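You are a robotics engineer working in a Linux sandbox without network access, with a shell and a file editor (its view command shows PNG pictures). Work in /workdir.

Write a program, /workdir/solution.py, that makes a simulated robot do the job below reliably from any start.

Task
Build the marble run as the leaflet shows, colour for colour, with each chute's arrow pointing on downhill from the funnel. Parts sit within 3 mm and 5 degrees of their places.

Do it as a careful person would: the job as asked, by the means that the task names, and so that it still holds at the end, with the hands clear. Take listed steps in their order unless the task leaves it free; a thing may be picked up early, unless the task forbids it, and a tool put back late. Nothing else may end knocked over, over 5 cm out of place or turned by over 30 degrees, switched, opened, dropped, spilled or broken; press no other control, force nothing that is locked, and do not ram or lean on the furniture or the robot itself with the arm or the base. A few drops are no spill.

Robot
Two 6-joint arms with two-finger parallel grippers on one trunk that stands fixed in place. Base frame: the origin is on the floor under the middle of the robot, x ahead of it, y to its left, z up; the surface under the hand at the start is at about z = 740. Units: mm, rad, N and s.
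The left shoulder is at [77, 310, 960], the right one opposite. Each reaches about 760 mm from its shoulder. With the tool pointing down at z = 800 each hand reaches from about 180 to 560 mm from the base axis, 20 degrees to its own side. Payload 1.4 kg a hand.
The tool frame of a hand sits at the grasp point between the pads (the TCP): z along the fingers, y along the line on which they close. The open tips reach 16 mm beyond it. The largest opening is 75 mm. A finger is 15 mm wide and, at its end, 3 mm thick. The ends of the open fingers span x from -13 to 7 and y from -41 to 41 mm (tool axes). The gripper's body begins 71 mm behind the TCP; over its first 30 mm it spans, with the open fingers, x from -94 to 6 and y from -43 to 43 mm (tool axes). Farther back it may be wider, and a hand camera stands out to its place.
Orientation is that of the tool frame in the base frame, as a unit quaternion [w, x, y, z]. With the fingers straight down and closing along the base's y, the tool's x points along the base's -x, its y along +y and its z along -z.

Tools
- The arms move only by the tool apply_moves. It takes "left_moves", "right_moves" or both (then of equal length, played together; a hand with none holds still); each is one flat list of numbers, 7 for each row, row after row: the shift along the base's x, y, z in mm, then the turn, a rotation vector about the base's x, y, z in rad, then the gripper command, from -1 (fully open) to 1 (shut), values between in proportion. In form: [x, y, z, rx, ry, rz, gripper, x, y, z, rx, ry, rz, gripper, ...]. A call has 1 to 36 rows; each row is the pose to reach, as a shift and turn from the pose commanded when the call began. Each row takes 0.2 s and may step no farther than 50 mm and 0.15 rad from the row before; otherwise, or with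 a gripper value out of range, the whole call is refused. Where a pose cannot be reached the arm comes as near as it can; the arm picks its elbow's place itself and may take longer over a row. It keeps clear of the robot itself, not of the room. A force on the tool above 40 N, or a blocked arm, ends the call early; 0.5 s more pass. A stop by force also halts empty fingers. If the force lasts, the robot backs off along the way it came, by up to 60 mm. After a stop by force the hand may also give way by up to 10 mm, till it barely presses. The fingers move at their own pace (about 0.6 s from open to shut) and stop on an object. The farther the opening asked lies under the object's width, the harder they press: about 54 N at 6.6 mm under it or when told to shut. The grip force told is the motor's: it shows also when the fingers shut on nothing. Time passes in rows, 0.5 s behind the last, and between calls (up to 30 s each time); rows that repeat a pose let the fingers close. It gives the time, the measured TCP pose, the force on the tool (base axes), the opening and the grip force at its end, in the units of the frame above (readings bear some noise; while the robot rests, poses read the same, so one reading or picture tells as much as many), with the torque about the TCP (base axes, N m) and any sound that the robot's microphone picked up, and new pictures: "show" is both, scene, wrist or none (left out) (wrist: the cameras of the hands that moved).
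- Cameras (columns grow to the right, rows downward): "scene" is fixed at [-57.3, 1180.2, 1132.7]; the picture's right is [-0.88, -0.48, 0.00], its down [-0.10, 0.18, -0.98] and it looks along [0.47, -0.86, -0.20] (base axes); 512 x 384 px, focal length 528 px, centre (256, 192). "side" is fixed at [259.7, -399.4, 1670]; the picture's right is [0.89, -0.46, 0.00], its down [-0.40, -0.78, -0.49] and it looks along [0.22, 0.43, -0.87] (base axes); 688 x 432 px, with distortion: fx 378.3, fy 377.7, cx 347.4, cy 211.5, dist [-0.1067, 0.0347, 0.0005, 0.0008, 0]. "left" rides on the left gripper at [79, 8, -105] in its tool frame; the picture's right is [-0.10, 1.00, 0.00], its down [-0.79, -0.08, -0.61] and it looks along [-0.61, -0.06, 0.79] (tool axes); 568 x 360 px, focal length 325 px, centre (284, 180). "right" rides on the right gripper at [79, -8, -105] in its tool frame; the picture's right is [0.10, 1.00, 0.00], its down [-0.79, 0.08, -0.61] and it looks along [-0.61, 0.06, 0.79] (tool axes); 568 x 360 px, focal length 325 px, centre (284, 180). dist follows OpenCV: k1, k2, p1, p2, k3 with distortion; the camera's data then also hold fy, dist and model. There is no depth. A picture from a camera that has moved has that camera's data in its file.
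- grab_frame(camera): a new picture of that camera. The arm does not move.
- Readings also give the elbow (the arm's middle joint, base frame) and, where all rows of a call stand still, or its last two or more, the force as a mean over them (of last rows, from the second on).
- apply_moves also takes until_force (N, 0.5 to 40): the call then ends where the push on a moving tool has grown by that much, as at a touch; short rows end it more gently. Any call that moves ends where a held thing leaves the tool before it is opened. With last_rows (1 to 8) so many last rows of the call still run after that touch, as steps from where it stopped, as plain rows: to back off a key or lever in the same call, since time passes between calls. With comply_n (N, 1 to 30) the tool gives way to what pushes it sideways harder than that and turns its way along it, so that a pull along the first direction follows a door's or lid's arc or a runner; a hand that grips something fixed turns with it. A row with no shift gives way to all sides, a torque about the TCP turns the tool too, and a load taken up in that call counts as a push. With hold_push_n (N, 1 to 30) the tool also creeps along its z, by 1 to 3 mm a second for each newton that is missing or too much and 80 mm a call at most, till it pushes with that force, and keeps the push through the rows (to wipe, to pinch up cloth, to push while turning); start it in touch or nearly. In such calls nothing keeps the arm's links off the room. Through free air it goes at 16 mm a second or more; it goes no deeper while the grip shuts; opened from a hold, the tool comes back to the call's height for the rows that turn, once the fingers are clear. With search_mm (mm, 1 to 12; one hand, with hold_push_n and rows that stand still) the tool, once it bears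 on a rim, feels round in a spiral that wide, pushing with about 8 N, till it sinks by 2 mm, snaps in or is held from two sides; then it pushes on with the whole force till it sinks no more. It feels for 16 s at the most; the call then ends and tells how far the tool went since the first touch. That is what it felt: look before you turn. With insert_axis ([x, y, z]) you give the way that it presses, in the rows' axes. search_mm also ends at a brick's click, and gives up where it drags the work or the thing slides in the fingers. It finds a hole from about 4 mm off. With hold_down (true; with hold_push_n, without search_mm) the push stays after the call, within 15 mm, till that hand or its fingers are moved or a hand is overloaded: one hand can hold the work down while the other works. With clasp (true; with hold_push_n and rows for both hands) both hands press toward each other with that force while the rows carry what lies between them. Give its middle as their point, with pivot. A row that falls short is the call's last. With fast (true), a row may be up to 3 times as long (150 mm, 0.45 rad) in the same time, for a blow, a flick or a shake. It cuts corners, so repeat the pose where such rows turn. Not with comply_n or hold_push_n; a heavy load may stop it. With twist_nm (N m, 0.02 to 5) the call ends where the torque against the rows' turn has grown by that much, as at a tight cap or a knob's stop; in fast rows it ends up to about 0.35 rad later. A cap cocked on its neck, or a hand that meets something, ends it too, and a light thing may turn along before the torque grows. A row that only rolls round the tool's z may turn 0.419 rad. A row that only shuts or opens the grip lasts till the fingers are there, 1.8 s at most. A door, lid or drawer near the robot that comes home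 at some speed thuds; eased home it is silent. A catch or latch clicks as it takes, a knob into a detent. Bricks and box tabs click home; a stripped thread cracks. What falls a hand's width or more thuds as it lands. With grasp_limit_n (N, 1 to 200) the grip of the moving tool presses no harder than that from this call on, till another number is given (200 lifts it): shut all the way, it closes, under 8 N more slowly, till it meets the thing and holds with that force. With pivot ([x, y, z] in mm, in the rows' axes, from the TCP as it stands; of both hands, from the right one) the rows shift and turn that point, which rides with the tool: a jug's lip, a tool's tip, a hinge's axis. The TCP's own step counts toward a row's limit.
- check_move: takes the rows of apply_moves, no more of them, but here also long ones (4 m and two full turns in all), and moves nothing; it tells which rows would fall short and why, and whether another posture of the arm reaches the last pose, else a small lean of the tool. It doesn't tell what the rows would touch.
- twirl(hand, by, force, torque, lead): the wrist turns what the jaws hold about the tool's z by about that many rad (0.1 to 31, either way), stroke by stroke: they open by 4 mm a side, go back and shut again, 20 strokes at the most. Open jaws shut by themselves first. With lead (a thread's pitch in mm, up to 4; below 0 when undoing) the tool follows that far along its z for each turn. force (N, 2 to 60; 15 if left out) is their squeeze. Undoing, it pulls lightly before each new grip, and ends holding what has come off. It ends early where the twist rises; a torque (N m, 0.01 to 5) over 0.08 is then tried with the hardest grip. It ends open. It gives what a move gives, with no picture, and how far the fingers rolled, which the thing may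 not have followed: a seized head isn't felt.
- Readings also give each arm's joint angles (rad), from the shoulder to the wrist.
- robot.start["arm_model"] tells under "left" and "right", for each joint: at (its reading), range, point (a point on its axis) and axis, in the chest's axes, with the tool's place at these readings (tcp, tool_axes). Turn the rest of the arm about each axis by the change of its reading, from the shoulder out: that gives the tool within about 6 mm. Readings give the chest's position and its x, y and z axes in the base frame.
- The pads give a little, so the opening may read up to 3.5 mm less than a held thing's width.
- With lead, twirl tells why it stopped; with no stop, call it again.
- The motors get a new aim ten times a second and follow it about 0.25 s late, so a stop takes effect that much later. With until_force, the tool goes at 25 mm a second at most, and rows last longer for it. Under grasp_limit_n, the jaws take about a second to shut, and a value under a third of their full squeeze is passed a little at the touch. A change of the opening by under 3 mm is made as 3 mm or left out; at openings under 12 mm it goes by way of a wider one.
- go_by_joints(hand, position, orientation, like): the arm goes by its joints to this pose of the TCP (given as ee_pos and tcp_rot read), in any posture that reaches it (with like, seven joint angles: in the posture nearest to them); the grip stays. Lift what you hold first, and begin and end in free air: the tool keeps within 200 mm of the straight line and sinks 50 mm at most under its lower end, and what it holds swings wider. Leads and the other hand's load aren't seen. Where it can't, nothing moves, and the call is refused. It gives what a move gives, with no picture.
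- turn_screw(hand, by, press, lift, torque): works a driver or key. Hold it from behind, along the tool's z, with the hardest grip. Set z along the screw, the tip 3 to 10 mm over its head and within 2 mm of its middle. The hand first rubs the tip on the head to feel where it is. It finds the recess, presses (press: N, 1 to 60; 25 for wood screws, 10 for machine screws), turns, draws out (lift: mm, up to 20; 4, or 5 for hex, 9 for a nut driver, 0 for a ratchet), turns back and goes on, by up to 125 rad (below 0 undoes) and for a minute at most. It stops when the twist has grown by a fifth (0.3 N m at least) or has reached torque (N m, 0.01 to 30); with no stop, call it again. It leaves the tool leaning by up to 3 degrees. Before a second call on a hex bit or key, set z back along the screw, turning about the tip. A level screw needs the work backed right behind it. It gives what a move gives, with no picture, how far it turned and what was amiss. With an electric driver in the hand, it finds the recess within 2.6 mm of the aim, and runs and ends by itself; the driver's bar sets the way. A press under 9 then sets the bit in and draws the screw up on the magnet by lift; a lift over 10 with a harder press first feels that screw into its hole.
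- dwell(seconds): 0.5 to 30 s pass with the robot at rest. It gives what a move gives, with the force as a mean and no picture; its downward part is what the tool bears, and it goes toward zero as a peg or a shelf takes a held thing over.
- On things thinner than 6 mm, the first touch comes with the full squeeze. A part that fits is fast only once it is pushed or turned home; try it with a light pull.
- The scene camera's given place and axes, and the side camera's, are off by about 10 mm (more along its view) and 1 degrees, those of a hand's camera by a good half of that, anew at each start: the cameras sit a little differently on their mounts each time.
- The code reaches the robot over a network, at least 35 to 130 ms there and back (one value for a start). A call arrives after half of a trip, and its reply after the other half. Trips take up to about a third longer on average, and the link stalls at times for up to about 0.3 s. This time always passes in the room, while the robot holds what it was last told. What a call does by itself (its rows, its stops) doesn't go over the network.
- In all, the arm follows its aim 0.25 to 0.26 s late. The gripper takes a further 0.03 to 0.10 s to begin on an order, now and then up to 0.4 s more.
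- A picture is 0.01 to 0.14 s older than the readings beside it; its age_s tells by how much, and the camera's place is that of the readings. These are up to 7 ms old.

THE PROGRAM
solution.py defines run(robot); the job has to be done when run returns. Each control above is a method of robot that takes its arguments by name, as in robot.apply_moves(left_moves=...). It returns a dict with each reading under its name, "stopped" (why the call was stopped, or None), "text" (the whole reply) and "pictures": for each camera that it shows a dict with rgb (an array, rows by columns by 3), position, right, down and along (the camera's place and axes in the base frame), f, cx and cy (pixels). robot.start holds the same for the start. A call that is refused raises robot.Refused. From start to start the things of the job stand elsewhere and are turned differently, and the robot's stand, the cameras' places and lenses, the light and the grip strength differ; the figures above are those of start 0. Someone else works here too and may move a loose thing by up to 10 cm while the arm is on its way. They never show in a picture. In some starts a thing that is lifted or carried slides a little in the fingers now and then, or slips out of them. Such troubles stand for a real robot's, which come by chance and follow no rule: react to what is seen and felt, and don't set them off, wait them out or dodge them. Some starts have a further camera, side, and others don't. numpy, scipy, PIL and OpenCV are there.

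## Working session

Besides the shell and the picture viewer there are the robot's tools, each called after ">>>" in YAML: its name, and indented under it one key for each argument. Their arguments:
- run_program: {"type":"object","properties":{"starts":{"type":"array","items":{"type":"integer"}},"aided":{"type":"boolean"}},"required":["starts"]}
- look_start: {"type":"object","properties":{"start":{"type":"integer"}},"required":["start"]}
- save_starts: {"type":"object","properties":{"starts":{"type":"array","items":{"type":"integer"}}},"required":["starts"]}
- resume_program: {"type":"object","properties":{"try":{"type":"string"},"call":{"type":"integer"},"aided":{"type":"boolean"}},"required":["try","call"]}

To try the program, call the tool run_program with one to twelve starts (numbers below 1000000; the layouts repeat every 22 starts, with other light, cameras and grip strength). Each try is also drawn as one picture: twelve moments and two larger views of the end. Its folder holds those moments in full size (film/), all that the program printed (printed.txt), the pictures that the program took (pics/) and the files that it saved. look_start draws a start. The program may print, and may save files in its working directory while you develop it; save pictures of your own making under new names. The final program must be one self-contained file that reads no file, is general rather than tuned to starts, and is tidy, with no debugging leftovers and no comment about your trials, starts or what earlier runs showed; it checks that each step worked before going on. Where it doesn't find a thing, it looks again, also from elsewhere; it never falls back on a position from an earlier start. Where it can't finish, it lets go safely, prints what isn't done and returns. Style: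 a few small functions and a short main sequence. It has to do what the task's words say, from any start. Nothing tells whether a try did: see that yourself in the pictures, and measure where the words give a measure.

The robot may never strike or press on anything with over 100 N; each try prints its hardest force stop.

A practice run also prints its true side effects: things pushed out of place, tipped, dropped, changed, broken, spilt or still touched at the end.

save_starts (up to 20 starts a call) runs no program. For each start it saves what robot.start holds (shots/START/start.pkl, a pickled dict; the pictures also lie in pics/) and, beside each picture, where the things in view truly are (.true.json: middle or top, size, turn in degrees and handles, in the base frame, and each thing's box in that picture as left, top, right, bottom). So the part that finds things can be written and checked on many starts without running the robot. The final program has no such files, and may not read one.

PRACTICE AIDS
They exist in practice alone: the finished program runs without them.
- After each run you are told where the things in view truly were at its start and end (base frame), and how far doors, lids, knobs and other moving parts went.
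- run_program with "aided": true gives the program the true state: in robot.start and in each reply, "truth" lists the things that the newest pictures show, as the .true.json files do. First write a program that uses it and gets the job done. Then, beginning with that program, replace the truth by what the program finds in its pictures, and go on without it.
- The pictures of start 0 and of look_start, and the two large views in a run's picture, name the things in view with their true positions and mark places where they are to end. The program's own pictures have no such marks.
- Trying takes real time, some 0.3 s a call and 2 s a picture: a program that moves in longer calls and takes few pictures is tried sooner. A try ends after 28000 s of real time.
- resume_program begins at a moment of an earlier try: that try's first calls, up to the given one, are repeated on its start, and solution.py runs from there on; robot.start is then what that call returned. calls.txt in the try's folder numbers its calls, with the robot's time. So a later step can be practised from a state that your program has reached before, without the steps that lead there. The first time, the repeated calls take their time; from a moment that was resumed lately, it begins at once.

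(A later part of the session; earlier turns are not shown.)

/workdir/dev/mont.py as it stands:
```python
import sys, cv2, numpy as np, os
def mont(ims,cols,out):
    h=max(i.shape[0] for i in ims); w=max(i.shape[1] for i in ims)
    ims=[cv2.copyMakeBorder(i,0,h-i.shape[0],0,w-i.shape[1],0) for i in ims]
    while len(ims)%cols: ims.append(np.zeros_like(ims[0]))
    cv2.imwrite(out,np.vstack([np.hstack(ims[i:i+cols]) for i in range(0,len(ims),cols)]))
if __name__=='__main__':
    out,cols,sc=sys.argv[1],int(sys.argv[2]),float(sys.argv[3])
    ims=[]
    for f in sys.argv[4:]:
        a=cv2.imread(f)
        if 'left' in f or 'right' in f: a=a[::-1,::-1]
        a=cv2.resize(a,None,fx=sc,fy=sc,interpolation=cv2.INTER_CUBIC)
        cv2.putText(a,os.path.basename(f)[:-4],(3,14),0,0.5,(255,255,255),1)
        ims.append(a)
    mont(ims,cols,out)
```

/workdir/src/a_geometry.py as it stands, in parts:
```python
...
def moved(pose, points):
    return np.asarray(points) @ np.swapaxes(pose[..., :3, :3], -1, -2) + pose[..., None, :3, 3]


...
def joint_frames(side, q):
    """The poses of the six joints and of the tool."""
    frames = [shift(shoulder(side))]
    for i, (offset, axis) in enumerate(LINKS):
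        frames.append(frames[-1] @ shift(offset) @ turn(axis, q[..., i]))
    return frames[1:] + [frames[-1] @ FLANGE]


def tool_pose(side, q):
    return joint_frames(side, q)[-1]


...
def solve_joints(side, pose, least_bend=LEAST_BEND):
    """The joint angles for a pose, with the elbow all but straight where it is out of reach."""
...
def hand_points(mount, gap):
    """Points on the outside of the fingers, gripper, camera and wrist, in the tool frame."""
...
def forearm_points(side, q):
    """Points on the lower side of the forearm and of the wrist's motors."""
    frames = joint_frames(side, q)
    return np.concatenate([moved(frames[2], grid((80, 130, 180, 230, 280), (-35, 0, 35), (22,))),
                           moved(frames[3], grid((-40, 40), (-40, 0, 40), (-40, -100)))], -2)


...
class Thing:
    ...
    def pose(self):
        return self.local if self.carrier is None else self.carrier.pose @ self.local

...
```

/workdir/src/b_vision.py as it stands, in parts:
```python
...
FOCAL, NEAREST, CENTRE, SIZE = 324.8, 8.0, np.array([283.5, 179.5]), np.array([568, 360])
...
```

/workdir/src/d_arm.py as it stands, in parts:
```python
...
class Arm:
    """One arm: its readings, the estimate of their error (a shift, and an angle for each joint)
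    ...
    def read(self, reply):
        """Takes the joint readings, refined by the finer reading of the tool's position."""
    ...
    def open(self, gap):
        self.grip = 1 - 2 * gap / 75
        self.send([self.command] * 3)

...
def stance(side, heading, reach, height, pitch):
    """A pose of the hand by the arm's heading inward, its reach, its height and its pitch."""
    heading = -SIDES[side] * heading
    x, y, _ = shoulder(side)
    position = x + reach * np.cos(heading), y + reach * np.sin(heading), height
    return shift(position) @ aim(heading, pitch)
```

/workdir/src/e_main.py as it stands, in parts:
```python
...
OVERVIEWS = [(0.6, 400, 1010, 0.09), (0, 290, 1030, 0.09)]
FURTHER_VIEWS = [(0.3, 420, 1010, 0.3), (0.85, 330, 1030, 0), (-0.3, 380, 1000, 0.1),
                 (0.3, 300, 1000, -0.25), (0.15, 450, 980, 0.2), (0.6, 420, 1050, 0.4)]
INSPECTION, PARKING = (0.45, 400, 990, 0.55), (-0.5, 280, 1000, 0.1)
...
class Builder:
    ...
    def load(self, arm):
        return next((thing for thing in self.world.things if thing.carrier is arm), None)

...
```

```bash
cd /workdir && cat dev/drop.py dev/mkd.sh dev/wrap.py; grep -v '^    move' runs/024_start11/ev.txt | cut -c1-220 | head -120
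```

```text
# ================= drop scenario
def scenario(robot):
    b = Builder(robot); w = b.world; b.survey(); b.search(); rng = np.random.default_rng(int(robot.start['left_ee_pos'][0] * 10))
    for colour, kind in DROPS:
        part = min((p for p in w.parts(colour, kind) if upright(p.pose)), key=lambda p: p.pose[0, 3], default=None)
        if part is None: continue
        ev('=== DROP', part)
        try:
            m = Mover(part, b.arms, w.things); legs = [m.leg(m.start, s) for s in m.spots()]
            legs = [l for l in legs if l.cost < 14]; leg = max(legs, key=lambda l: m.room.from_things(l.end[None, :3, 3] + (0, 0, 10)) + rng.random() * 5 - 20 * near_edge(l.end[:3, 3]))
            b.pick(leg); tool = b.tool_for(leg, lambda: leg.end); T = tool(rng.uniform(*HEIGHT)); T = T @ turn(Y, rng.choice([-1, 1]) * TILT)
            b.travel(leg.arm, T); leg.arm.open(leg.hold.opening); leg.arm.open(0); w.forget(part)
        except Trouble: b.free_hands(); continue
        for k in range(5):
            try:
                b.search(); bad = [p for p in w.loose() if not upright(p.pose)]
                ev('   truth', [(t['name'], t['centre'], t['tilt'], t['yaw']) for t in robot.last.get('truth', []) if t['tilt'] > 5 and 'leaf' not in t['name']], 'found', [brief(p) for p in bad], len(w.things))
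                if not bad: break
                t0 = time.process_time(); legs = Mover(bad[0], b.arms, w.things).aside(); ev('   legs', [int(min(l.cost, 999)) for l in legs], 'cpu %.0f' % (time.process_time() - t0))
                if total(legs) >= HOPELESS: break
                say_plan(None, legs[0]); b.pick(legs[0]); b.deliver(legs[0])
            except Trouble: b.free_hands()
    b.withdraw()
_run = scenario; MAXT = 12
#!/bin/sh
cd /workdir && (cat src/*.py dev/wrap.py dev/drop.py; echo "$1") > solution.py && python -m py_compile solution.py


# ================= development wrapper
import os, pickle, time, traceback
np.set_printoptions(precision=1, suppress=True, linewidth=220)
LOG = []; EV = open('ev.txt', 'w') if not globals().get('OFFLINE') else __import__('sys').stdout
def ev(*a): print(*a, file=EV, flush=True)
class Rec:
    def __init__(s, robot):
        s.r = robot; s.start = robot.start; s.Refused = robot.Refused; s.n = 0; s.keep('start', {}, robot.start)
    def keep(s, name, kw, o):
        s.last = o; c = dict(o)
        if 'pictures' in c: c['pictures'] = {k: dict(v, rgb=cv2.imencode('.png', v['rgb'])[1]) for k, v in c['pictures'].items() if k in SIDES}
        LOG.append((name, kw, c))
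    def __getattr__(s, name):
        def call(**kw):
            o = getattr(s.r, name)(**kw); s.n += 1; s.keep(name, kw, o)
            extra = [l for l in o['text'].split('\n') if l and not l.startswith(('time', 'left_', 'right_', 'chest', 'left joints', 'right joints'))]
            extra = [l for l in extra if 'picture' not in l and '.png' not in l]
            if extra or o['stopped']: ev('   ! call', s.n, o['stopped'], extra)
            return o
        return call
def overlay(view, things, text):
    view.draw(things); im = (255 * view.light[:, :, ::-1] ** (1 / 2.2)).astype(np.uint8).copy()
    for t in things:
        o = view.outline(t); d, f = view.edges(o, 3)
        for p, ok in zip(o.pixels, f & (abs(d) < 1.6)): im[int(p[1] + .5), int(p[0] + .5)] = (255, 255, 0) if ok else (0, 0, 255)
    im = np.ascontiguousarray(im[::-1, ::-1]); cv2.putText(im, text, (3, 14), 0, .5, (255, 255, 255)); return im
def brief(t): return '%s(%d,%d,%d%s)' % (t, *t.pose[:3, 3], '' if t.pose[2, 2] > .998 else ' tilt%d' % np.degrees(np.arccos(t.pose[2, 2])))
def truth_of(w, t):
    T = [u for u in w.arms[0].robot.last.get('truth', []) if u['name'] == str(t) or (t.kind == 'base' and 'base' in u['name'])]
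    return min(T, key=lambda u: norm(u['centre'] - moved(t.pose, [(0, 0, 29)])[0])) if T else None
_update = World.update
def update(w, view):
    a = view.arm; p0 = a.pose.copy(); before = {t: (t.pose.copy(), brief(t), t.place) for t in w.things}; t0 = time.process_time(); _update(w, view); dt = time.process_time() - t0
    d = difference(a.pose, p0); view.draw(w.things); M = [(t, view.match(t)) for t in w.things]
    notes = ['+' + brief(t) for t in w.things if t not in before] + ['-' + v[1] for t, v in before.items() if t not in w.things]
    notes += ['~%s>%s' % (before[t][1], brief(t)) for t in w.things if t in before and t.carrier is not a and (norm(t.pose[:3, 3] - before[t][0][:3, 3]) > 4 or t.place != before[t][2] or (t.kind == 'chute' and t.pose[:3, 0] @ before[t][0][:3, 0] < .99))]
    notes += ['?%s a%d v%.2f f%.2f s%.2f' % (t, m.area, m.share, m.fill, m.support) for t, m in M if judged(m) and m.support < .6]
    for t, m in M:
        if t.carrier is a:
            c = difference(t.local, inverse(p0) @ before[t][0]) if t in before else np.zeros(6)
            notes.append('held s%.2f chg %.1fmm %.1fdeg' % (m.support, norm(c[:3]), np.degrees(norm(c[3:5] if t.kind != 'chute' else c[3:]))))
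            u, b = truth_of(w, t), truth_of(w, w.base)
            if u and b and u['tilt'] < 10:
                B = shift((*b['centre'][:2], 740)) @ turn(Z, np.radians(b['yaw'])); e = moved(inverse(w.base.pose) @ t.pose, [(0, 0, 28 if t.kind in ('turret',) else 29)])[0] - moved(inverse(B), [u['centre']])[0]
                notes.append('viserr %s' % e)
    ev('  look %d (call %d) %s %.1fs corr %s %.1fdeg' % (w.pictures, a.robot.n, a.side[0], dt, d[:3], np.degrees(norm(d[3:]))), *notes)
    if not globals().get('OFFLINE'): cv2.imwrite('v%03d.jpg' % w.pictures, overlay(view, w.things, '%d %s' % (w.pictures, a.side)))
    elif 'IMS' in globals(): IMS[w.pictures] = overlay(view, w.things, '%d %s' % (w.pictures, a.side))
World.update = update
CTL = []
_follow = Arm.follow
def follow(a, path):
    q0, c0 = a.reading, a.command; _follow(a, path); CTL.append(dict(side=a.side, q0=q0, c0=c0, path=path, c=a.command, q=a.reading, call=a.robot.n))
    ev('    move %d rows %s err %s bend %.2f' % (len(path), a.pose_at(path[-1])[:3, 3] - a.pose_at(q0)[:3, 3], a.pose[:3, 3] - a.pose_at(path[-1])[:3, 3], bend_of(a.reading)))
Arm.follow = follow
def traced(cls, name, say):
    f = getattr(cls, name)
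    def g(s, *a, **k):
        r = f(s, *a, **k); say(s, r, *a, **k); return r
    setattr(cls, name, g)
EVENTS = []
_take, _let_go = World.take, World.let_go
def take(w, part, arm, hold, grip): ev('   arrow %.0f' % part.arrow) if part.kind == 'chute' else 0; EVENTS.append(('take', arm.robot.n, arm.side, str(part), part.pose, grip[:2])); _take(w, part, arm, hold, grip)
def let_go(w, part, place): EVENTS.append(('let_go', part.carrier.robot.n, part.carrier.side, place and tuple(place))); _let_go(w, part, place)
World.take, World.let_go = take, let_go
traced(World, 'forget', lambda w, r, t: t.carrier in w.arms and EVENTS.append(('forget', t.carrier.robot.n, t.carrier.side)))
traced(World, 'update', lambda w, r, v: EVENTS.append(('look', v.arm.robot.n, v.arm.side, v.arm.mount, next((t.rim for t in w.things if t.carrier is v.arm),740))))
def say_plan(p, leg, *a):
    if leg is None: return
    T = leg.start @ leg.grasp; E = leg.end @ leg.grasp; rb = leg.arm.robot
    ev('PLAN t%.0f call %d' % (rb.last['time'], rb.n), brief(leg.part), leg.arm.side, 'cost %.0f pitch %d z %d' % (leg.cost, np.degrees(np.arccos(-leg.grasp[2, 2])), leg.grasp[2, 3]), 'to', leg.end[:3, 3], leg.place and leg.place[2:], 'margins %.2f %.2f' % (leg.arm.margins(T)[0], leg.arm.margins(E)[0]))
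traced(Planner, 'next_leg', say_plan)
traced(Planner, 'way_out', say_plan)
traced(Planner, 'towing', say_plan)
traced(Builder, 'tow', lambda b, r, leg: ev('   TOWED', brief(b.world.base), 'yaw %.0f strain %.0f' % (np.degrees(np.arctan2(*b.world.base.pose[[1, 0], 0])), strain(b.world.base.pose))))
traced(Builder, 'home_in', lambda b, r, arm, misses, tol: ev('   homed %.1f' % norm(misses()[0]), misses()[0][:6]))
traced(Builder, 'pick', lambda b, r, leg: ev('   picked gap', leg.arm.gap))
def say_carry(b, r, leg):
    part, place = leg.part, leg.place
    ev('   CARRIED', brief(part), 'seated' if part.place else 'NOT SEATED' if place else 'staged', (inverse(b.world.base.pose @ seat(place)) @ part.pose)[:3, 3] if place else '')
traced(Builder, 'deliver', say_carry)
traced(Builder, 'survey', lambda b, r: ev('errors', *[np.r_[a.error[:3], np.degrees(a.error[3:])] for a in b.arms], len(b.world.things)))
_tinit = Trouble.__init__
def tinit(s, *a): ev('TROUBLE', *a); _tinit(s, *a)
Trouble.__init__ = tinit
_free = Builder.free_hands
def free_hands(b):
    b.troubles = getattr(b, 'troubles', 0) + 1
    if b.troubles > int(globals().get('MAXT', 6)): raise SystemError('too many troubles')
    return _free(b)
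Builder.free_hands = free_hands
_run = run
def run(robot):
    r = Rec(robot); t0 = time.time()
    try: _run(r)
    except Exception: ev(traceback.format_exc()); print(traceback.format_exc()[-600:])
    finally:
        print('calls', r.n, 'robot time', r.last.get('time'), 'real %.0f cpu %.0f' % (time.time() - t0, time.process_time()))
        if not globals().get('OFFLINE'): pickle.dump(LOG, open('log.pkl', 'wb')); pickle.dump(CTL, open('ctl.pkl', 'wb')); pickle.dump(EVENTS, open('events.pkl', 'wb'))
  look 1 (call 6) l 1.1s corr [-1.2 -1.7 -1.7] 1.2deg +white base(571,54,740) +blue column(447,-127,739) +pink turret(413,-189,739) +purple chute(538,-213,739) +yellow funnel(708,218,739) +yellow column(445,-258,740)
  look 2 (call 8) l 0.7s corr [ 2.4 -1.9  4.1] 0.6deg +blue column(411,284,740) +green column(560,211,740) +pink turret(496,286,739) +pink turret(709,-229,739) +red column(487,221,740) +red column(537,355,740) +red colum
  look 3 (call 12) r 0.4s corr [-3.2 -4.  -0.3] 2.6deg +orange chute(626,286,739)
  look 4 (call 14) r 0.2s corr [-2.8  4.1  2.4] 0.6deg
errors [-6.2 -1.3  0.1  0.2 -0.2 -0.3 -1.  -0.3  0.8] [-2.3 -1.1 -1.  -0.2 -0.4 -0.2  0.6  0.8 -1.8] 15
=== DROP blue column
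  look 5 (call 17) r 0.1s corr [  4.2  -7.5 -10.8] 1.3deg
  look 6 (call 19) r 0.1s corr [-1.5  0.4 -0.9] 0.1deg
   homed 1.0 [ 1.  -0.3 -0.3]
  look 7 (call 22) r 0.1s corr [-0.5  0.3 -1. ] 0.1deg held s0.97 chg 1.5mm 0.2deg viserr [-2.5  0.7  0. ]
   picked gap 34.5
   ! call 25 None ['heard: thud']
  look 8 (call 28) r 0.2s corr [1.6 0.8 5. ] 0.8deg
  look 9 (call 30) r 0.2s corr [-0.3 -2.7 -0.8] 0.4deg
  look 10 (call 32) r 0.2s corr [-1.9  1.8  0.4] 0.5deg
  look 11 (call 34) r 0.3s corr [0.1 1.2 1.6] 0.4deg +blue column(588,-335,758 tilt86)
   truth [('blue column', [562.0, -324.0, 758.0], 90, 66.0)] found ['blue column(588,-335,758 tilt86)'] 15
   legs [12, 12] cpu 2
PLAN t88 call 34 blue column(588,-335,758 tilt86) right cost 12 pitch 80 z 30 to [ 534.5 -334.9  757.6] None margins 0.53 0.69
  look 12 (call 37) r 0.1s corr [ 1.3  0.9 -2.7] 0.2deg
  look 13 (call 39) r 0.1s corr [ 0.3 -0.9  0.5] 0.1deg
  look 14 (call 42) r 0.1s corr [-0.2 -0.1 -0.6] 0.1deg
   homed 0.5 [0.4 0.1 0.3]
  look 15 (call 45) r 0.1s corr [-0.5  0.2 -1. ] 0.1deg held s1.00 chg 0.8mm 0.1deg
   picked gap 34.8
  look 16 (call 47) r 0.3s corr [-0.9 -1.5  1.9] 1.0deg held s0.82 chg 0.9mm 0.2deg
  look 17 (call 49) r 0.3s corr [ 0.6 -0.6  0.7] 0.2deg held s0.75 chg 0.2mm 0.2deg
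  look 18 (call 51) r 0.3s corr [-0.   0.1  0.3] 0.1deg held s0.76 chg 0.6mm 0.7deg
  look 19 (call 53) r 0.1s corr [ 7.6 -3.1 -0.4] 0.6deg ~white base(569,57,740)>white base(573,55,740) ~blue column(449,-126,740)>blue column(454,-129,740) ~pink turret(416,-189,739)>pink turret(422,-193,739) ~purple chu
   CARRIED blue column(535,-334,758 tilt88) staged 
   truth [('blue column', [512.0, -354.0, 757.0], 90, 149.0)] found ['blue column(535,-334,758 tilt88)'] 15
   legs [12] cpu 1
PLAN t124 call 54 blue column(535,-334,758 tilt88) right cost 12 pitch 50 z 43 to [ 520. -330.  740.] None margins 0.39 0.76
  look 20 (call 58) r 0.1s corr [2.9 1.1 0.7] 0.4deg
  look 21 (call 60) r 0.1s corr [ 0.  -0.1  0.4] 0.2deg
   homed 1.0 [-0.1  0.  -1. ]
  look 22 (call 63) r 0.1s corr [ 0.2 -0.   0.7] 0.2deg held s0.98 chg 0.2mm 0.1deg
   picked gap 34.0
  look 23 (call 66) r 0.4s corr [-5.9 -2.8 -2.4] 0.7deg held s0.97 chg 13.3mm 8.8deg
  look 24 (call 68) r 0.2s corr [0.2 0.3 0.7] 0.1deg held s0.92 chg 0.8mm 0.0deg viserr [ 2.4 -4.4  1.7]
  look 25 (call 70) r 0.2s corr [-0.2  0.3  0.2] 0.1deg held s0.93 chg 0.1mm 0.0deg viserr [ 2.7 -4.4  1.6]
  look 26 (call 72) r 0.2s corr [-2.  -0.7 -0.4] 0.2deg
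   CARRIED blue column(521,-329,740) staged 
   truth [] found [] 15
=== DROP pink turret
  look 27 (call 76) r 0.2s corr [ 1.9  1.2 -0.2] 0.5deg ?white base a9509 v0.63 f0.78 s0.58
  look 28 (call 78) r 0.3s corr [-0.1  1.4  0.1] 0.2deg ?white base a6459 v0.35 f0.73 s0.39
   homed 1.1 [ 1.1  0.2 -0. ]
  look 29 (call 81) r 0.4s corr [-0.3 -0.4 -0.5] 0.1deg ?white base a9472 v0.58 f0.76 s0.50 held s0.84 chg 0.6mm 0.3deg viserr [-0.2 -2.3 -0.2]
   picked gap 42.5
  look 30 (call 88) r 0.2s corr [-0.2  0.8  1.5] 0.4deg
  look 31 (call 90) r 0.2s corr [ 2.4  0.1 -1.1] 0.3deg
  look 32 (call 92) r 0.2s corr [-1.4  0.8 -0.3] 0.4deg
  look 33 (call 94) r 0.5s corr [-0.9 -0.1  3.5] 0.3deg +pink turret(488,-472,764 tilt98)
   truth [('pink turret', [467.0, -488.0, 763.0], 72, 152.0)] found ['pink turret(488,-472,764 tilt98)'] 15
   legs [22] cpu 0
PLAN t216 call 94 pink turret(488,-472,764 tilt98) right cost 22 pitch 50 z 27 to [ 460. -360.  740.] None margins 0.38 0.51
   ! call 96 stopped in row 23 (right hand): the arm was blocked; the commanded pose is now the measured one ['the right forearm leant on something, up to 34 N', 'stops so far: 1', 'stopped in row 23 (right hand): the ar
   ! call 97 None ['the right forearm leant on something, up to 4 N', 'stops so far: 1']
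TROUBLE stopped in row 23 (right hand): the arm was blocked; the commanded pose is now the measured one
   truth [('pink turret', [467.0, -488.0, 763.0], 72, 152.0)] found ['pink turret(488,-472,764 tilt98)'] 15
   legs [22] cpu 0
PLAN t225 call 97 pink turret(488,-472,764 tilt98) right cost 22 pitch 50 z 27 to [ 460. -360.  740.] None margins 0.38 0.51
   ! call 98 None ['stops so far: 1']
   ! call 99 stopped in row 8 (right hand): the arm was blocked; the commanded pose is now the measured one ['the right forearm leant on something, up to 41 N', 'hardest press of base, trunk or arm so far: 37 N', 'stops 
   ! call 100 None ['hardest press of base, trunk or arm so far: 37 N', 'stops so far: 2']
TROUBLE stopped in row 8 (right hand): the arm was blocked; the commanded pose is now the measured one
   truth [('pink turret', [467.0, -488.0, 763.0], 72, 152.0)] found ['pink turret(488,-472,764 tilt98)'] 15
   legs [22] cpu 0
PLAN t230 call 100 pink turret(488,-472,764 tilt98) right cost 22 pitch 50 z 27 to [ 460. -360.  740.] None margins 0.38 0.51
   ! call 101 None ['hardest press of base, trunk or arm so far: 37 N', 'stops so far: 2']
   ! call 102 stopped in row 8 (right hand): the arm was blocked (forearm on something outside); the commanded pose is now the measured one ['the right forearm leant on something, up to 34 N', 'hardest press of base, tru
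   ! call 103 None ['hardest press of base, trunk or arm so far: 37 N', 'stops so far: 3']
TROUBLE stopped in row 8 (right hand): the arm was blocked (forearm on something outside); the commanded pose is now the measured one
   truth [('pink turret', [467.0, -488.0, 763.0], 72, 152.0)] found ['pink turret(488,-472,764 tilt98)'] 15
   legs [22] cpu 0
PLAN t234 call 103 pink turret(488,-472,764 tilt98) right cost 22 pitch 50 z 27 to [ 460. -360.  740.] None margins 0.38 0.51
   ! call 104 None ['hardest press of base, trunk or arm so far: 37 N', 'stops so far: 3']
   ! call 105 stopped in row 8 (right hand): the arm was blocked (forearm on something outside); the commanded pose is now the measured one ['the right forearm leant on something, up to 37 N', 'hardest press of base, tru
   ! call 106 None ['the right forearm leant on something, up to 4 N', 'hardest press of base, trunk or arm so far: 37 N', 'stops so far: 4']
TROUBLE stopped in row 8 (right hand): the arm was blocked (forearm on something outside); the commanded pose is now the measured one
   truth [('pink turret', [467.0, -488.0, 763.0], 72, 152.0)] found ['pink turret(488,-472,764 tilt98)'] 15
   legs [22] cpu 0
PLAN t239 call 106 pink turret(488,-472,764 tilt98) right cost 22 pitch 50 z 27 to [ 460. -360.  740.] None margins 0.38 0.51
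   ! call 107 None ['hardest press of base, trunk or arm so far: 37 N', 'stops so far: 4']
   ! call 108 stopped in row 8 (right hand): the arm was blocked (forearm on something outside); the commanded pose is now the measured one ['the right forearm leant on something, up to 38 N', 'hardest press of base, tru
   ! call 109 None ['the right forearm leant on something, up to 5 N', 'hardest press of base, trunk or arm so far: 37 N', 'stops so far: 5']
TROUBLE stopped in row 8 (right hand): the arm was blocked (forearm on something outside); the commanded pose is now the measured one
=== DROP teal chute
   ! call 110 None ['hardest press of base, trunk or arm so far: 37 N', 'stops so far: 5']
   ! call 111 None ['hardest press of base, trunk or arm so far: 37 N', 'stops so far: 5']
   ! call 112 None ['hardest press of base, trunk or arm so far: 37 N', 'stops so far: 5']
  look 34 (call 112) r 0.2s corr [-0.8 -5.8 -5.3] 0.4deg
   ! call 113 None ['hardest press of base, trunk or arm so far: 37 N', 'stops so far: 5']
   ! call 114 None ['hardest press of base, trunk or arm so far: 37 N', 'stops so far: 5']
  look 35 (call 114) r 0.2s corr [ 0.2 -0.  -0.1] 0.2deg
   ! call 115 None ['hardest press of base, trunk or arm so far: 37 N', 'stops so far: 5']
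   ! call 116 None ['hardest press of base, trunk or arm so far: 37 N', 'stops so far: 5']
   ! call 117 None ['hardest press of base, trunk or arm so far: 37 N', 'stops so far: 5']
  look 36 (call 117) r 0.2s corr [-0.6  1.2 -1.1] 0.2deg
   homed 1.7 [ 0.4 -0.7  1.5]
   ! call 118 None ['hardest press of base, trunk or arm so far: 37 N', 'stops so far: 5']
   arrow 624
   ! call 119 None ['hardest press of base, trunk or arm so far: 37 N', 'stops so far: 5']
   ! call 120 None ['hardest press of base, trunk or arm so far: 37 N', 'stops so far: 5']
  look 37 (call 120) r 0.1s corr [ 0.2  0.1 -0.4] 0.1deg held s0.94 chg 1.2mm 0.9deg viserr [ 0.8 -0.5 -1.3]
   picked gap 34.8
   ! call 121 None ['hardest press of base, trunk or arm so far: 37 N', 'stops so far: 5']
   ! call 122 None ['hardest press of base, trunk or arm so far: 37 N', 'stops so far: 5']
   ! call 123 None ['hardest press of base, trunk or arm so far: 37 N', 'stops so far: 5']
   ! call 124 None ['hardest press of base, trunk or arm so far: 37 N', 'stops so far: 5']
   ! call 125 None ['hardest press of base, trunk or arm so far: 37 N', 'stops so far: 5']
  look 38 (call 125) r 0.6s corr [ 0.8 -0.2  2.6] 0.3deg
   ! call 126 None ['hardest press of base, trunk or arm so far: 37 N', 'stops so far: 5']
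   ! call 127 None ['hardest press of base, trunk or arm so far: 37 N', 'stops so far: 5']
  look 39 (call 127) r 0.1s corr [ 2.3  0.6 -0.8] 0.3deg
   ! call 128 None ['hardest press of base, trunk or arm so far: 37 N', 'stops so far: 5']
   ! call 129 None ['hardest press of base, trunk or arm so far: 37 N', 'stops so far: 5']
  look 40 (call 129) r 0.5s corr [-1.7  2.   1. ] 0.2deg
   ! call 130 None ['hardest press of base, trunk or arm so far: 37 N', 'stops so far: 5']
```

```bash
cd /workdir && grep -v '^    move' runs/024_start11/ev.txt | grep -v '! call' | cut -c1-200 | sed -n '75,170p'; ls runs/024_start11 | head -30; ls runs/024_start11/film
```

```text
  look 34 (call 112) r 0.2s corr [-0.8 -5.8 -5.3] 0.4deg
  look 35 (call 114) r 0.2s corr [ 0.2 -0.  -0.1] 0.2deg
  look 36 (call 117) r 0.2s corr [-0.6  1.2 -1.1] 0.2deg
   homed 1.7 [ 0.4 -0.7  1.5]
   arrow 624
  look 37 (call 120) r 0.1s corr [ 0.2  0.1 -0.4] 0.1deg held s0.94 chg 1.2mm 0.9deg viserr [ 0.8 -0.5 -1.3]
   picked gap 34.8
  look 38 (call 125) r 0.6s corr [ 0.8 -0.2  2.6] 0.3deg
  look 39 (call 127) r 0.1s corr [ 2.3  0.6 -0.8] 0.3deg
  look 40 (call 129) r 0.5s corr [-1.7  2.   1. ] 0.2deg
  look 41 (call 131) r 1.4s corr [0.2 0.6 1.9] 0.3deg +blue column(492,-347,755 tilt87) -blue column(523,-328,739)
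  look 42 (call 134) l 0.6s corr [ 0.3  2.7 -3.1] 0.2deg
  look 43 (call 136) l 0.1s corr [-0.3  0.7 -1.7] 0.5deg
  look 44 (call 138) l 1.2s corr [-0.3 -1.8  1.4] 0.2deg
  look 45 (call 140) l 0.2s corr [ 1.7 -0.5  2.6] 0.8deg
  look 46 (call 143) r 0.7s corr [-0.5 -2.   0.6] 0.3deg +teal chute(601,-293,754 tilt88)
   truth [('blue column', [461.0, -354.0, 758.0], 90, -61.0), ('teal chute', [571.0, -272.0, 757.0], 90, -126.0), ('pink turret', [467.0, -488.0, 763.0], 72, 152.0)] found ['pink turret(487,-472,766 t
   legs [23] cpu 0
PLAN t323 call 143 pink turret(487,-472,766 tilt98) right cost 24 pitch 49 z 33 to [430. -60. 740.] None margins 0.20 0.63
  look 47 (call 146) r 0.2s corr [ 2.   0.1 -3.8] 0.8deg ?white base a354 v0.13 f0.35 s0.15
  look 48 (call 148) r 0.3s corr [-0.4  0.9 -0.1] 0.1deg ?yellow column a380 v0.21 f0.37 s0.47 ?pink turret a7185 v1.00 f0.57 s0.31
   homed 1.6 [ 0.4 -1.1 -1. ]
  look 49 (call 151) r 0.4s corr [-0.2 -0.5 -0.9] 0.1deg ?pink turret a7276 v1.00 f0.60 s0.42 held s0.42 chg 1.8mm 0.1deg
   picked gap 42.5
  look 50 (call 154) r 0.1s corr [ 6.5 -0.7  1.1] 0.5deg held s0.89 chg 1.2mm 0.2deg
  look 51 (call 156) r 0.1s corr [ 0.  -0.5  0.9] 0.0deg held s0.90 chg 0.1mm 0.0deg
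  look 52 (call 158) r 0.1s corr [-0.3  0.3  0.3] 0.1deg held s0.92 chg 0.0mm 0.0deg
  look 53 (call 160) r 0.4s corr [-0.2  0.   0.2] 0.1deg +pink turret(441,-41,752 tilt69) -pink turret(432,-59,740)
   CARRIED pink turret(432,-59,740) staged 
   truth [('blue column', [461.0, -354.0, 758.0], 90, -61.0), ('teal chute', [571.0, -272.0, 757.0], 90, -126.0), ('pink turret', [412.0, -32.0, 762.0], 72, -76.0)] found ['blue column(491,-347,758 ti
   legs [14] cpu 1
PLAN t361 call 161 blue column(491,-347,758 tilt89) right cost 14 pitch 40 z 49 to [ 460. -330.  740.] None margins 0.64 0.44
  look 54 (call 165) r 0.4s corr [-1.9  3.  -0.4] 0.4deg +blue column(477,-159,739) -blue column(453,-132,740) ?white base a1963 v0.25 f0.64 s0.37
  look 55 (call 167) r 0.2s corr [ 1.   0.4 -0.1] 0.1deg ?white base a1343 v0.24 f0.40 s0.24 ?purple chute a1645 v0.30 f0.83 s0.59 ?orange chute a553 v0.46 f0.56 s0.57 ?blue column a2308 v1.00 f0.93 s
   homed 0.3 [ 0.1 -0.3 -0.1]
  look 56 (call 170) r 0.2s corr [-0.6  0.2 -0.6] 0.2deg ?white base a1521 v0.25 f0.48 s0.28 ?blue column a2466 v1.00 f0.93 s0.46 held s1.00 chg 0.4mm 0.1deg
   picked gap 34.5
  look 57 (call 173) r 0.1s corr [ 1.1  0.3 -1.7] 1.4deg held s1.00 chg 0.9mm 0.0deg viserr [ 1.4 -0.5  1.8]
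  look 58 (call 175) r 0.1s corr [-0.2 -0.6  0.2] 0.2deg held s1.00 chg 0.1mm 0.0deg viserr [ 1.3 -0.3  1.9]
  look 59 (call 177) r 0.1s corr [-0.   0.1 -0.4] 0.1deg
   CARRIED blue column(462,-331,741) staged 
   truth [('teal chute', [571.0, -272.0, 757.0], 90, -126.0), ('pink turret', [412.0, -32.0, 762.0], 72, -76.0)] found ['teal chute(600,-293,756 tilt89)', 'pink turret(442,-41,752 tilt69)'] 15
   legs [999] cpu 1
=== DROP yellow funnel
  look 60 (call 182) l 0.1s corr [-0.8  2.4 -3.8] 0.3deg
  look 61 (call 184) l 0.1s corr [0.2 0.1 0.4] 0.1deg
  look 62 (call 186) l 0.1s corr [-0.3 -0.6 -0.1] 0.2deg
   homed 0.9 [0.7 0.6 0.1]
  look 63 (call 189) l 0.2s corr [-0.9  0.6 -1.2] 0.3deg held s0.84 chg 2.7mm 2.4deg viserr [ 0.7 -0.4 -0.9]
   picked gap 3.0
  look 64 (call 196) l 0.4s corr [-0.1 -0.4 -0.5] 0.4deg +yellow funnel(525,-69,747 tilt63) -blue column(477,-159,739)
  look 65 (call 198) l 0.1s corr [-0.3  3.  -0.6] 0.7deg
  look 66 (call 200) l 0.2s corr [ 0.2 -1.7  2.3] 0.3deg +blue column(462,-195,739)
   truth [('teal chute', [571.0, -272.0, 757.0], 90, -126.0), ('yellow funnel', [503.0, -81.0, 765.0], 63, -42.0), ('pink turret', [412.0, -32.0, 762.0], 72, -76.0)] found ['teal chute(600,-294,756 ti
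   legs [999] cpu 1
=== DROP green column
  look 67 (call 203) l 0.1s corr [0.3 0.  0.5] 0.5deg
  look 68 (call 205) l 0.1s corr [-0.4  1.  -0.2] 0.2deg
   homed 1.6 [ 1.   0.3 -1.3]
  look 69 (call 208) l 0.1s corr [ 0.3  0.3 -0.7] 0.1deg held s0.85 chg 0.9mm 0.6deg viserr [ 0.5 -0.8  0.3]
   picked gap 34.0
  look 70 (call 213) l 0.3s corr [ 1.4  0.5 -0. ] 0.3deg +green column(557,207,761 tilt94)
   truth [('green column', [583.0, 203.0, 758.0], 90, -108.0), ('teal chute', [571.0, -272.0, 757.0], 90, -126.0), ('yellow funnel', [503.0, -81.0, 765.0], 63, -42.0), ('pink turret', [412.0, -32.0, 7
   legs [999] cpu 1
calls.txt
ctl.pkl
ev.txt
events.pkl
film
film.png
log.pkl
pics
printed.txt
solution.py
v001.jpg
v002.jpg
v003.jpg
v004.jpg
v005.jpg
v006.jpg
v007.jpg
v008.jpg
v009.jpg
v010.jpg
v011.jpg
v012.jpg
v013.jpg
v014.jpg
v015.jpg
v016.jpg
v017.jpg
v018.jpg
v019.jpg
v020.jpg
00_0s.png
01_26s.png
02_53s.png
03_79s.png
04_103s.png
05_133s.png
06_169s.png
07_224s.png
08_286s.png
09_337s.png
10_416s.png
11_497s.png
```

```bash
cd /workdir && grep -v '^    move' runs/024_start0/ev.txt | grep -v '^  look' | cut -c1-200 
```

```text
errors [-2.1 -8.2  1.2 -0.  -0.  -0.1 -0.2  1.3 -2.5] [ 2.1 -1.7 -1.4 -0.1 -0.3 -0.2  0.5 -0.6 -2.2] 14
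=== DROP blue column
   homed 1.1 [-0.9 -0.2 -0.6]
   picked gap 34.4
   ! call 27 None ['heard: thud']
   truth [] found [] 15
=== DROP pink turret
TROUBLE the pink turret is not where it was
=== DROP teal chute
   homed 1.6 [-0.4 -0.5 -1.5]
   arrow 310
   picked gap 34.7
   truth [('teal chute', [661.0, -139.0, 757.0], 90, -43.0)] found ['teal chute(643,-163,757 tilt91)'] 15
   legs [999] cpu 1
=== DROP yellow funnel
   homed 1.1 [-0.6 -1.   0. ]
   picked gap 3.2
   ! call 72 None ['heard: thud']
   truth [('teal chute', [661.0, -139.0, 757.0], 90, -43.0)] found ['teal chute(643,-162,756 tilt91)'] 15
   legs [999] cpu 1
=== DROP green column
   homed 1.1 [ 0.5  0.7 -0.6]
   picked gap 34.9
   truth [('teal chute', [661.0, -139.0, 757.0], 90, -43.0)] found ['teal chute(642,-161,757 tilt91)'] 15
   legs [999] cpu 1
```

```bash
cd /workdir && ls runs/024_start11/pics | head -20; python dev/mont.py tmp/m.png 2 1.0 runs/024_start11/film/07_224s.png runs/024_start11/film/11_497s.png runs/024_start11/v033.jpg runs/024_start11/v047.jpg
```

```text
000_left.json
000_left.png
000_right.json
000_right.png
000_scene.json
000_scene.png
000_side.json
000_side.png
008_left.json
008_left.png
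011_left.json
011_left.png
017_right.json
017_right.png
020_right.json
020_right.png
024_right.json
024_right.png
026_right.json
026_right.png
```

View /workdir/tmp/m.png

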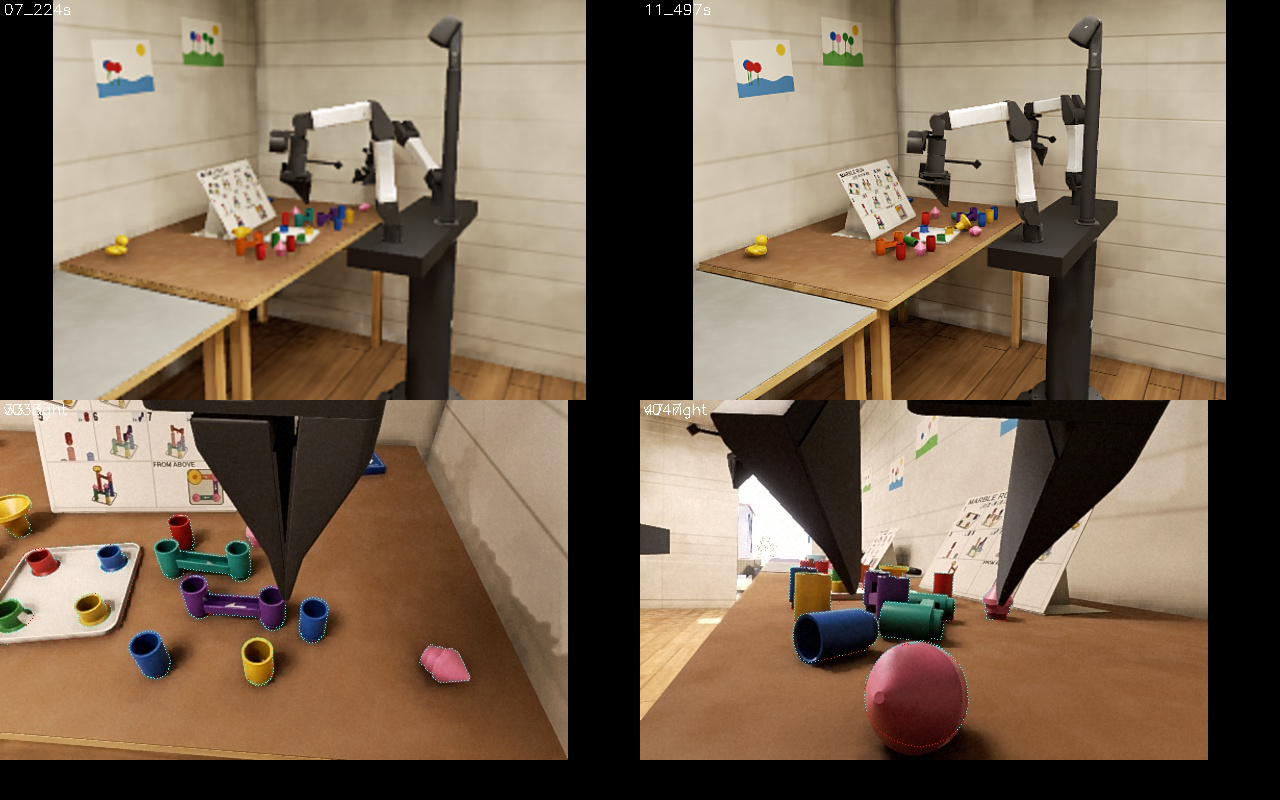

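```bash
cd /workdir && ls runs | tr '\n' ' '; ls shots | tr '\n' ' '; cat dev/vr.py | head -40; cat dev/mont.py
```

```text
003_start0 004_start0 004_start1 005_start0 005_start1 005_start14 005_start17 005_start26 005_start3 006_start1 006_start12 006_start20 007_start0 008_start0 009_start0 010_start0 011_start0 012_start1 013_start1 013_start12 013_start3 014_start0 015_start0 015_start1 015_start3 016_start0 016_start3 017_start3 018_start3 019_start0 019_start10 019_start20 019_start24 019_start39 019_start5 020_start0 020_start1 021_start1 021_start2 021_start3 021_start4 022_start3 022_start5 022_start6 022_start7 023_start13 023_start8 023_start9 024_start0 024_start11 0 1 10 11 12 13 14 15 16 17 18 19 2 20 21 22 23 24 25 26 27 28 29 3 30 31 32 33 34 35 36 37 38 39 4 5 6 7 8 9 """vr.py [-v] runs...: open-loop replay of the logged pictures through the present vision; tells what is at odds with the truth."""
import sys,glob,pickle,os; sys.path.insert(0,'dev')
OFFLINE=True; IMS={}
for f in sorted(glob.glob(os.environ.get('SRC','src')+'/*.py')): exec(compile(open(f).read(),f,'exec'))
exec(os.environ.get('SET',''))
np.set_printoptions(precision=1,suppress=True,linewidth=220)
exec(''.join(l for l in open('dev/wrap.py').read().split('def overlay')[1].split('def truth_of')[0].join(['def overlay',''])))
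class Fake:
    def __init__(s,st): s.start=st
def centre(t): return moved(t.pose,[(0,0,{'base':15,'turret':28,'funnel':28}.get(t.kind,29))])[0]
def replay(src,stop=1e9,keep=(),say=print):
    L=pickle.load(open(src+'/log.pkl','rb')); E=pickle.load(open(src+'/events.pkl','rb'))
    arms={h:Arm(Fake(L[0][2]),h) for h in SIDES}; w=World(list(arms.values())); B=None; S=dict(ins=[],held=[],loose=[],bad=0,looks=0,sup=[]); v=None; known={}
    for e in E:
        c,a=e[1],arms[e[2]]; o=L[c][2]; a.read(o); load=next((t for t in w.things if t.carrier is a),None)
        if e[0]=='take':
            if load: w.forget(load)
            S['takes']=S.get('takes',0)+1; col,kind=e[3].split(); P=[t for t in w.parts(col,kind) if norm(t.pose[:3,3]-e[4][:3,3])<30]
            if not P: say(w.pictures,'TAKE of unknown',e[3]); t=Thing(col,kind,e[4]); w.put(t,e[4],ANYHOW); P=[t]
            t=min(P,key=lambda t:norm(t.pose[:3,3]-e[4][:3,3])); g=moved(inverse(t.pose)@a.pose,[TIP+8*INWARD])[0]
            line=moved(inverse(t.pose)@e[4],[(*e[5],0)])[0]; w.take(t,a,HOLDS[kind],(*line[:2],g[2])); continue
        if e[0]=='let_go':
            if load: w.let_go(load,e[3] and Place(*e[3]))
            continue
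        if e[0]=='forget':
            if load: w.forget(load)
            continue
        a.mount=e[3]
        if load is not None:
            if isinstance(e[4],bool): load.rim=next((w.goal(p)[2,3]+10 for p in w.empty_places(load.colour,load.kind) if norm((w.goal(p)-load.pose)[:3,3])<25),740)
            else: load.rim=e[4]
        before={t:(t.pose.copy(),brief(t),t.place,centre(t)) for t in w.things}; v=View(a,cv2.imdecode(o['pictures'][a.side]['rgb'],1)); w.update(v); S['looks']+=1; n=w.pictures
        if n in keep: IMS[n]=overlay(v,w.things,'')
        T=o.get('truth'); 
        if T and w.base is not None:
            b=[u for u in T if 'base' in u['name']]
            if b: B=shift((*b[0]['centre'][:2],740))@turn(Z,np.radians(b[0]['yaw']))
            M=B@inverse(w.base.pose); v.draw(w.things)
            def true(t,p): 
                U=[(norm(u['centre']-moved(M,[p])[0]),u) for u in T if u['name']==str(t)]; return min(U,key=lambda x:x[0],default=(999,None))
import sys, cv2, numpy as np, os
def mont(ims,cols,out):
    h=max(i.shape[0] for i in ims); w=max(i.shape[1] for i in ims)
    ims=[cv2.copyMakeBorder(i,0,h-i.shape[0],0,w-i.shape[1],0) for i in ims]
    while len(ims)%cols: ims.append(np.zeros_like(ims[0]))
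    cv2.imwrite(out,np.vstack([np.hstack(ims[i:i+cols]) for i in range(0,len(ims),cols)]))
if __name__=='__main__':
    out,cols,sc=sys.argv[1],int(sys.argv[2]),float(sys.argv[3])
    ims=[]
    for f in sys.argv[4:]:
        a=cv2.imread(f)
        if 'left' in f or 'right' in f: a=a[::-1,::-1]
        a=cv2.resize(a,None,fx=sc,fy=sc,interpolation=cv2.INTER_CUBIC)
        cv2.putText(a,os.path.basename(f)[:-4],(3,14),0,0.5,(255,255,255),1)
        ims.append(a)
    mont(ims,cols,out)
```

```bash
cd /workdir && python dev/mont.py tmp/m.png 6 0.5 $(for s in 0 1 2 3 4 5 6 7 8 9 10 11 12 13 14 15 16 17 18 19 20 21 22 23; do ls shots/$s/pics/*scene.png; done) && python dev/mont.py tmp/m2.png 4 0.6 runs/022_start*/v004.jpg runs/023_start*/v004.jpg runs/024_start*/v004.jpg runs/021_start[124]/v004.jpg
```

```text
(no output)
```

View /workdir/tmp/m.png

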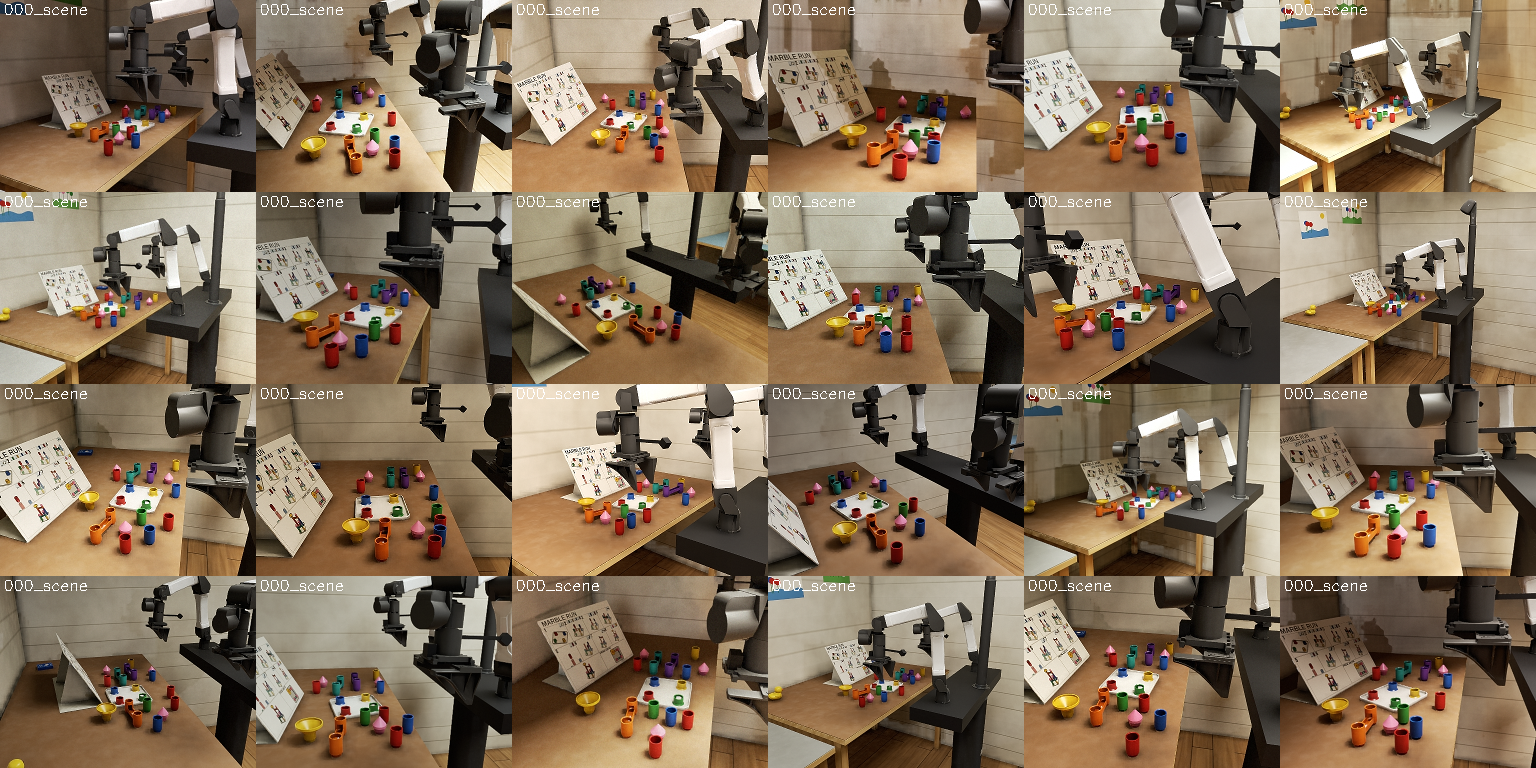

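View /workdir/tmp/m2.png

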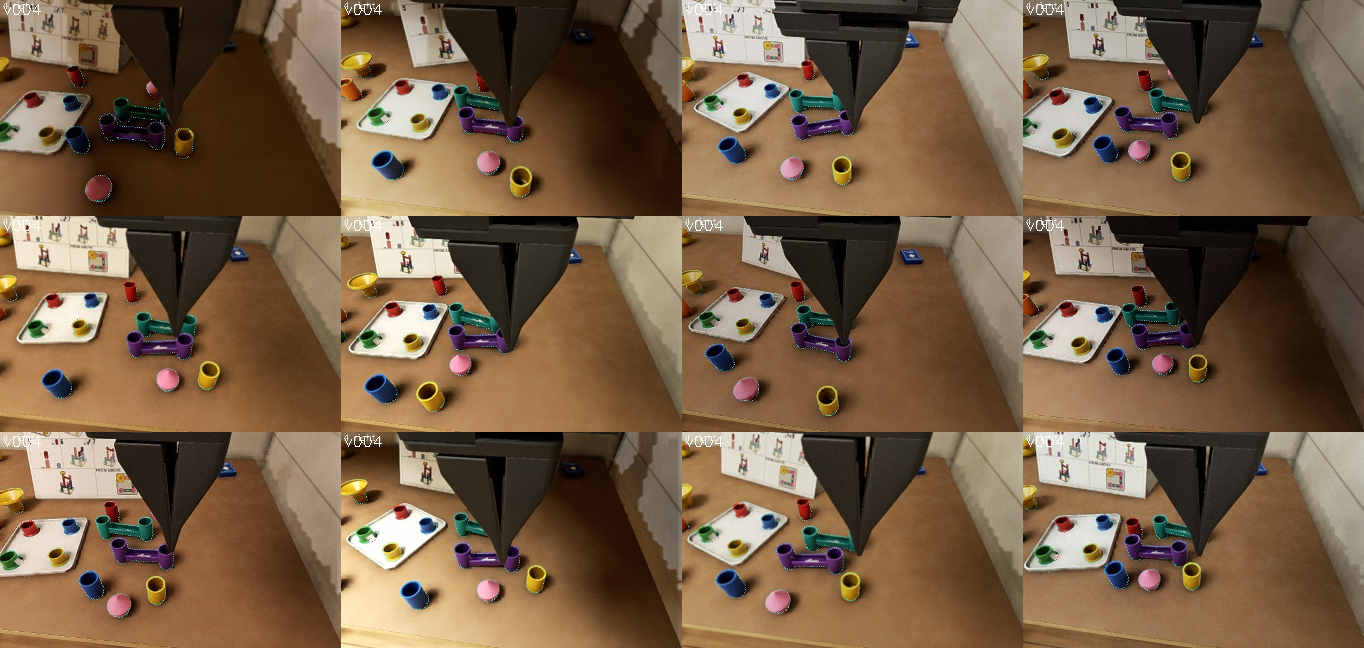

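```bash
cd /workdir && export OPENBLAS_NUM_THREADS=1 && cat > tmp/w.py <<'E'
import sys,glob,pickle; OFFLINE=True
for f in sorted(glob.glob('src/*.py')): exec(compile(open(f).read(),f,'exec'))
np.set_printoptions(precision=1,suppress=True,linewidth=220)
class Fake:
    def __init__(s,st): s.start=st
L=pickle.load(open('runs/024_start11/log.pkl','rb'))
a=Arm(Fake(L[0][2]),'right')
for c in (96,99,102):
    a.read(L[c][2]); print(a.reading*57.3, a.pose[:3,3], forearm_points('right',a.reading)[:,1].min(), moved(a.pose,hand_points(a.mount,60))[:,1].min(), [f[:3,3] for f in joint_frames('right',a.reading)][2:5])
a.read(L[94][2]); C=a.pose@a.mount
for px in ((567-565,359-345),(567-415,359-45),(567-490,359-195)):
    ray=C[:3,:3]@np.r_[(np.array(px)-CENTRE)/FOCAL,1]; print(C[:3,3]+ray*(740-C[2,3])/ray[2])
q=solve_joints('right',stance('right',*PARKING)); print('park',forearm_points('right',q)[:,1].min(), moved(tool_pose('right',q),hand_points(a.mount,75))[:,1].min())
for v in OVERVIEWS+FURTHER_VIEWS:
    q=solve_joints('right',stance('right',*v)); print(v,forearm_points('right',q)[:,1].min(), moved(tool_pose('right',q),hand_points(a.mount,75))[:,1].min())
# min y over all logged runs
for r in sorted(glob.glob('runs/02[123]_*')):
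    L=pickle.load(open(r+'/log.pkl','rb')); m=0
    for _,_,o in L:
        a.read(o); m=min(m,forearm_points('right',a.reading)[:,1].min(), moved(a.pose,hand_points(a.mount,60))[:,1].min())
    print(r,m)
E
python tmp/w.py
```

```text
[-36.7  52.9 -24.9 -12.9  42.6 -62.7] [ 474.2 -432.3  898.8] -632.5694302361645 -661.786896938999 [array([ 244.8, -437.6, 1119.4]), array([ 441. , -583.6, 1057.6]), array([ 425.5, -572.1,  985.9])]
[-36.8  53.9 -26.2 -10.   44.8 -66. ] [ 476.4 -429.6  904.4] -633.7570029390578 -660.5826676441468 [array([ 246.8, -439.6, 1115.7]), array([ 442.9, -586.2, 1054.9]), array([ 424.8, -572.7,  984.1])]
[-36.9  54.3 -26.4  -8.8  44.9 -66.1] [ 474.1 -428.8  903.8] -634.3976028901657 -660.2944786052417 [array([ 247.4, -440.7, 1114.1]), array([ 443. , -587.6, 1052.4]), array([ 423.5, -573. ,  982.2])]
[ 416.2 -617.3  740. ]
[1190.7 -569.9  740. ]
[ 640.6 -603.6  740. ]
park -502.69787220095816 -520.0366857105009
(0.6, 400, 1010, 0.09) -180.55712176091455 -158.1539624226491
(0, 290, 1030, 0.09) -340.0 -361.2
(0.3, 420, 1010, 0.3) -266.61146708106406 -240.50937708340942
(0.85, 330, 1030, 0) -164.63115444830237 -145.93504848980527
(-0.3, 380, 1000, 0.1) -471.07157866042843 -480.9305258991873
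(0.3, 300, 1000, -0.25) -264.29775596327 -267.6840170679807
(0.15, 450, 980, 0.2) -292.28934133298 -295.65297288878446
(0.6, 420, 1050, 0.4) -211.62100116479576 -162.42661995675792
runs/021_start1 -521.5999977183207
runs/021_start2 -584.4512175593843
runs/021_start3 -562.9456339481104
runs/021_start4 -523.2215998484714
runs/022_start3 -528.9903703570664
runs/022_start5 -522.1923091166474
runs/022_start6 -521.1962751940619
runs/022_start7 -521.2334989437234
runs/023_start13 -521.2079701909774
runs/023_start8 -522.1166276549842
runs/023_start9 -519.9828421532343
```

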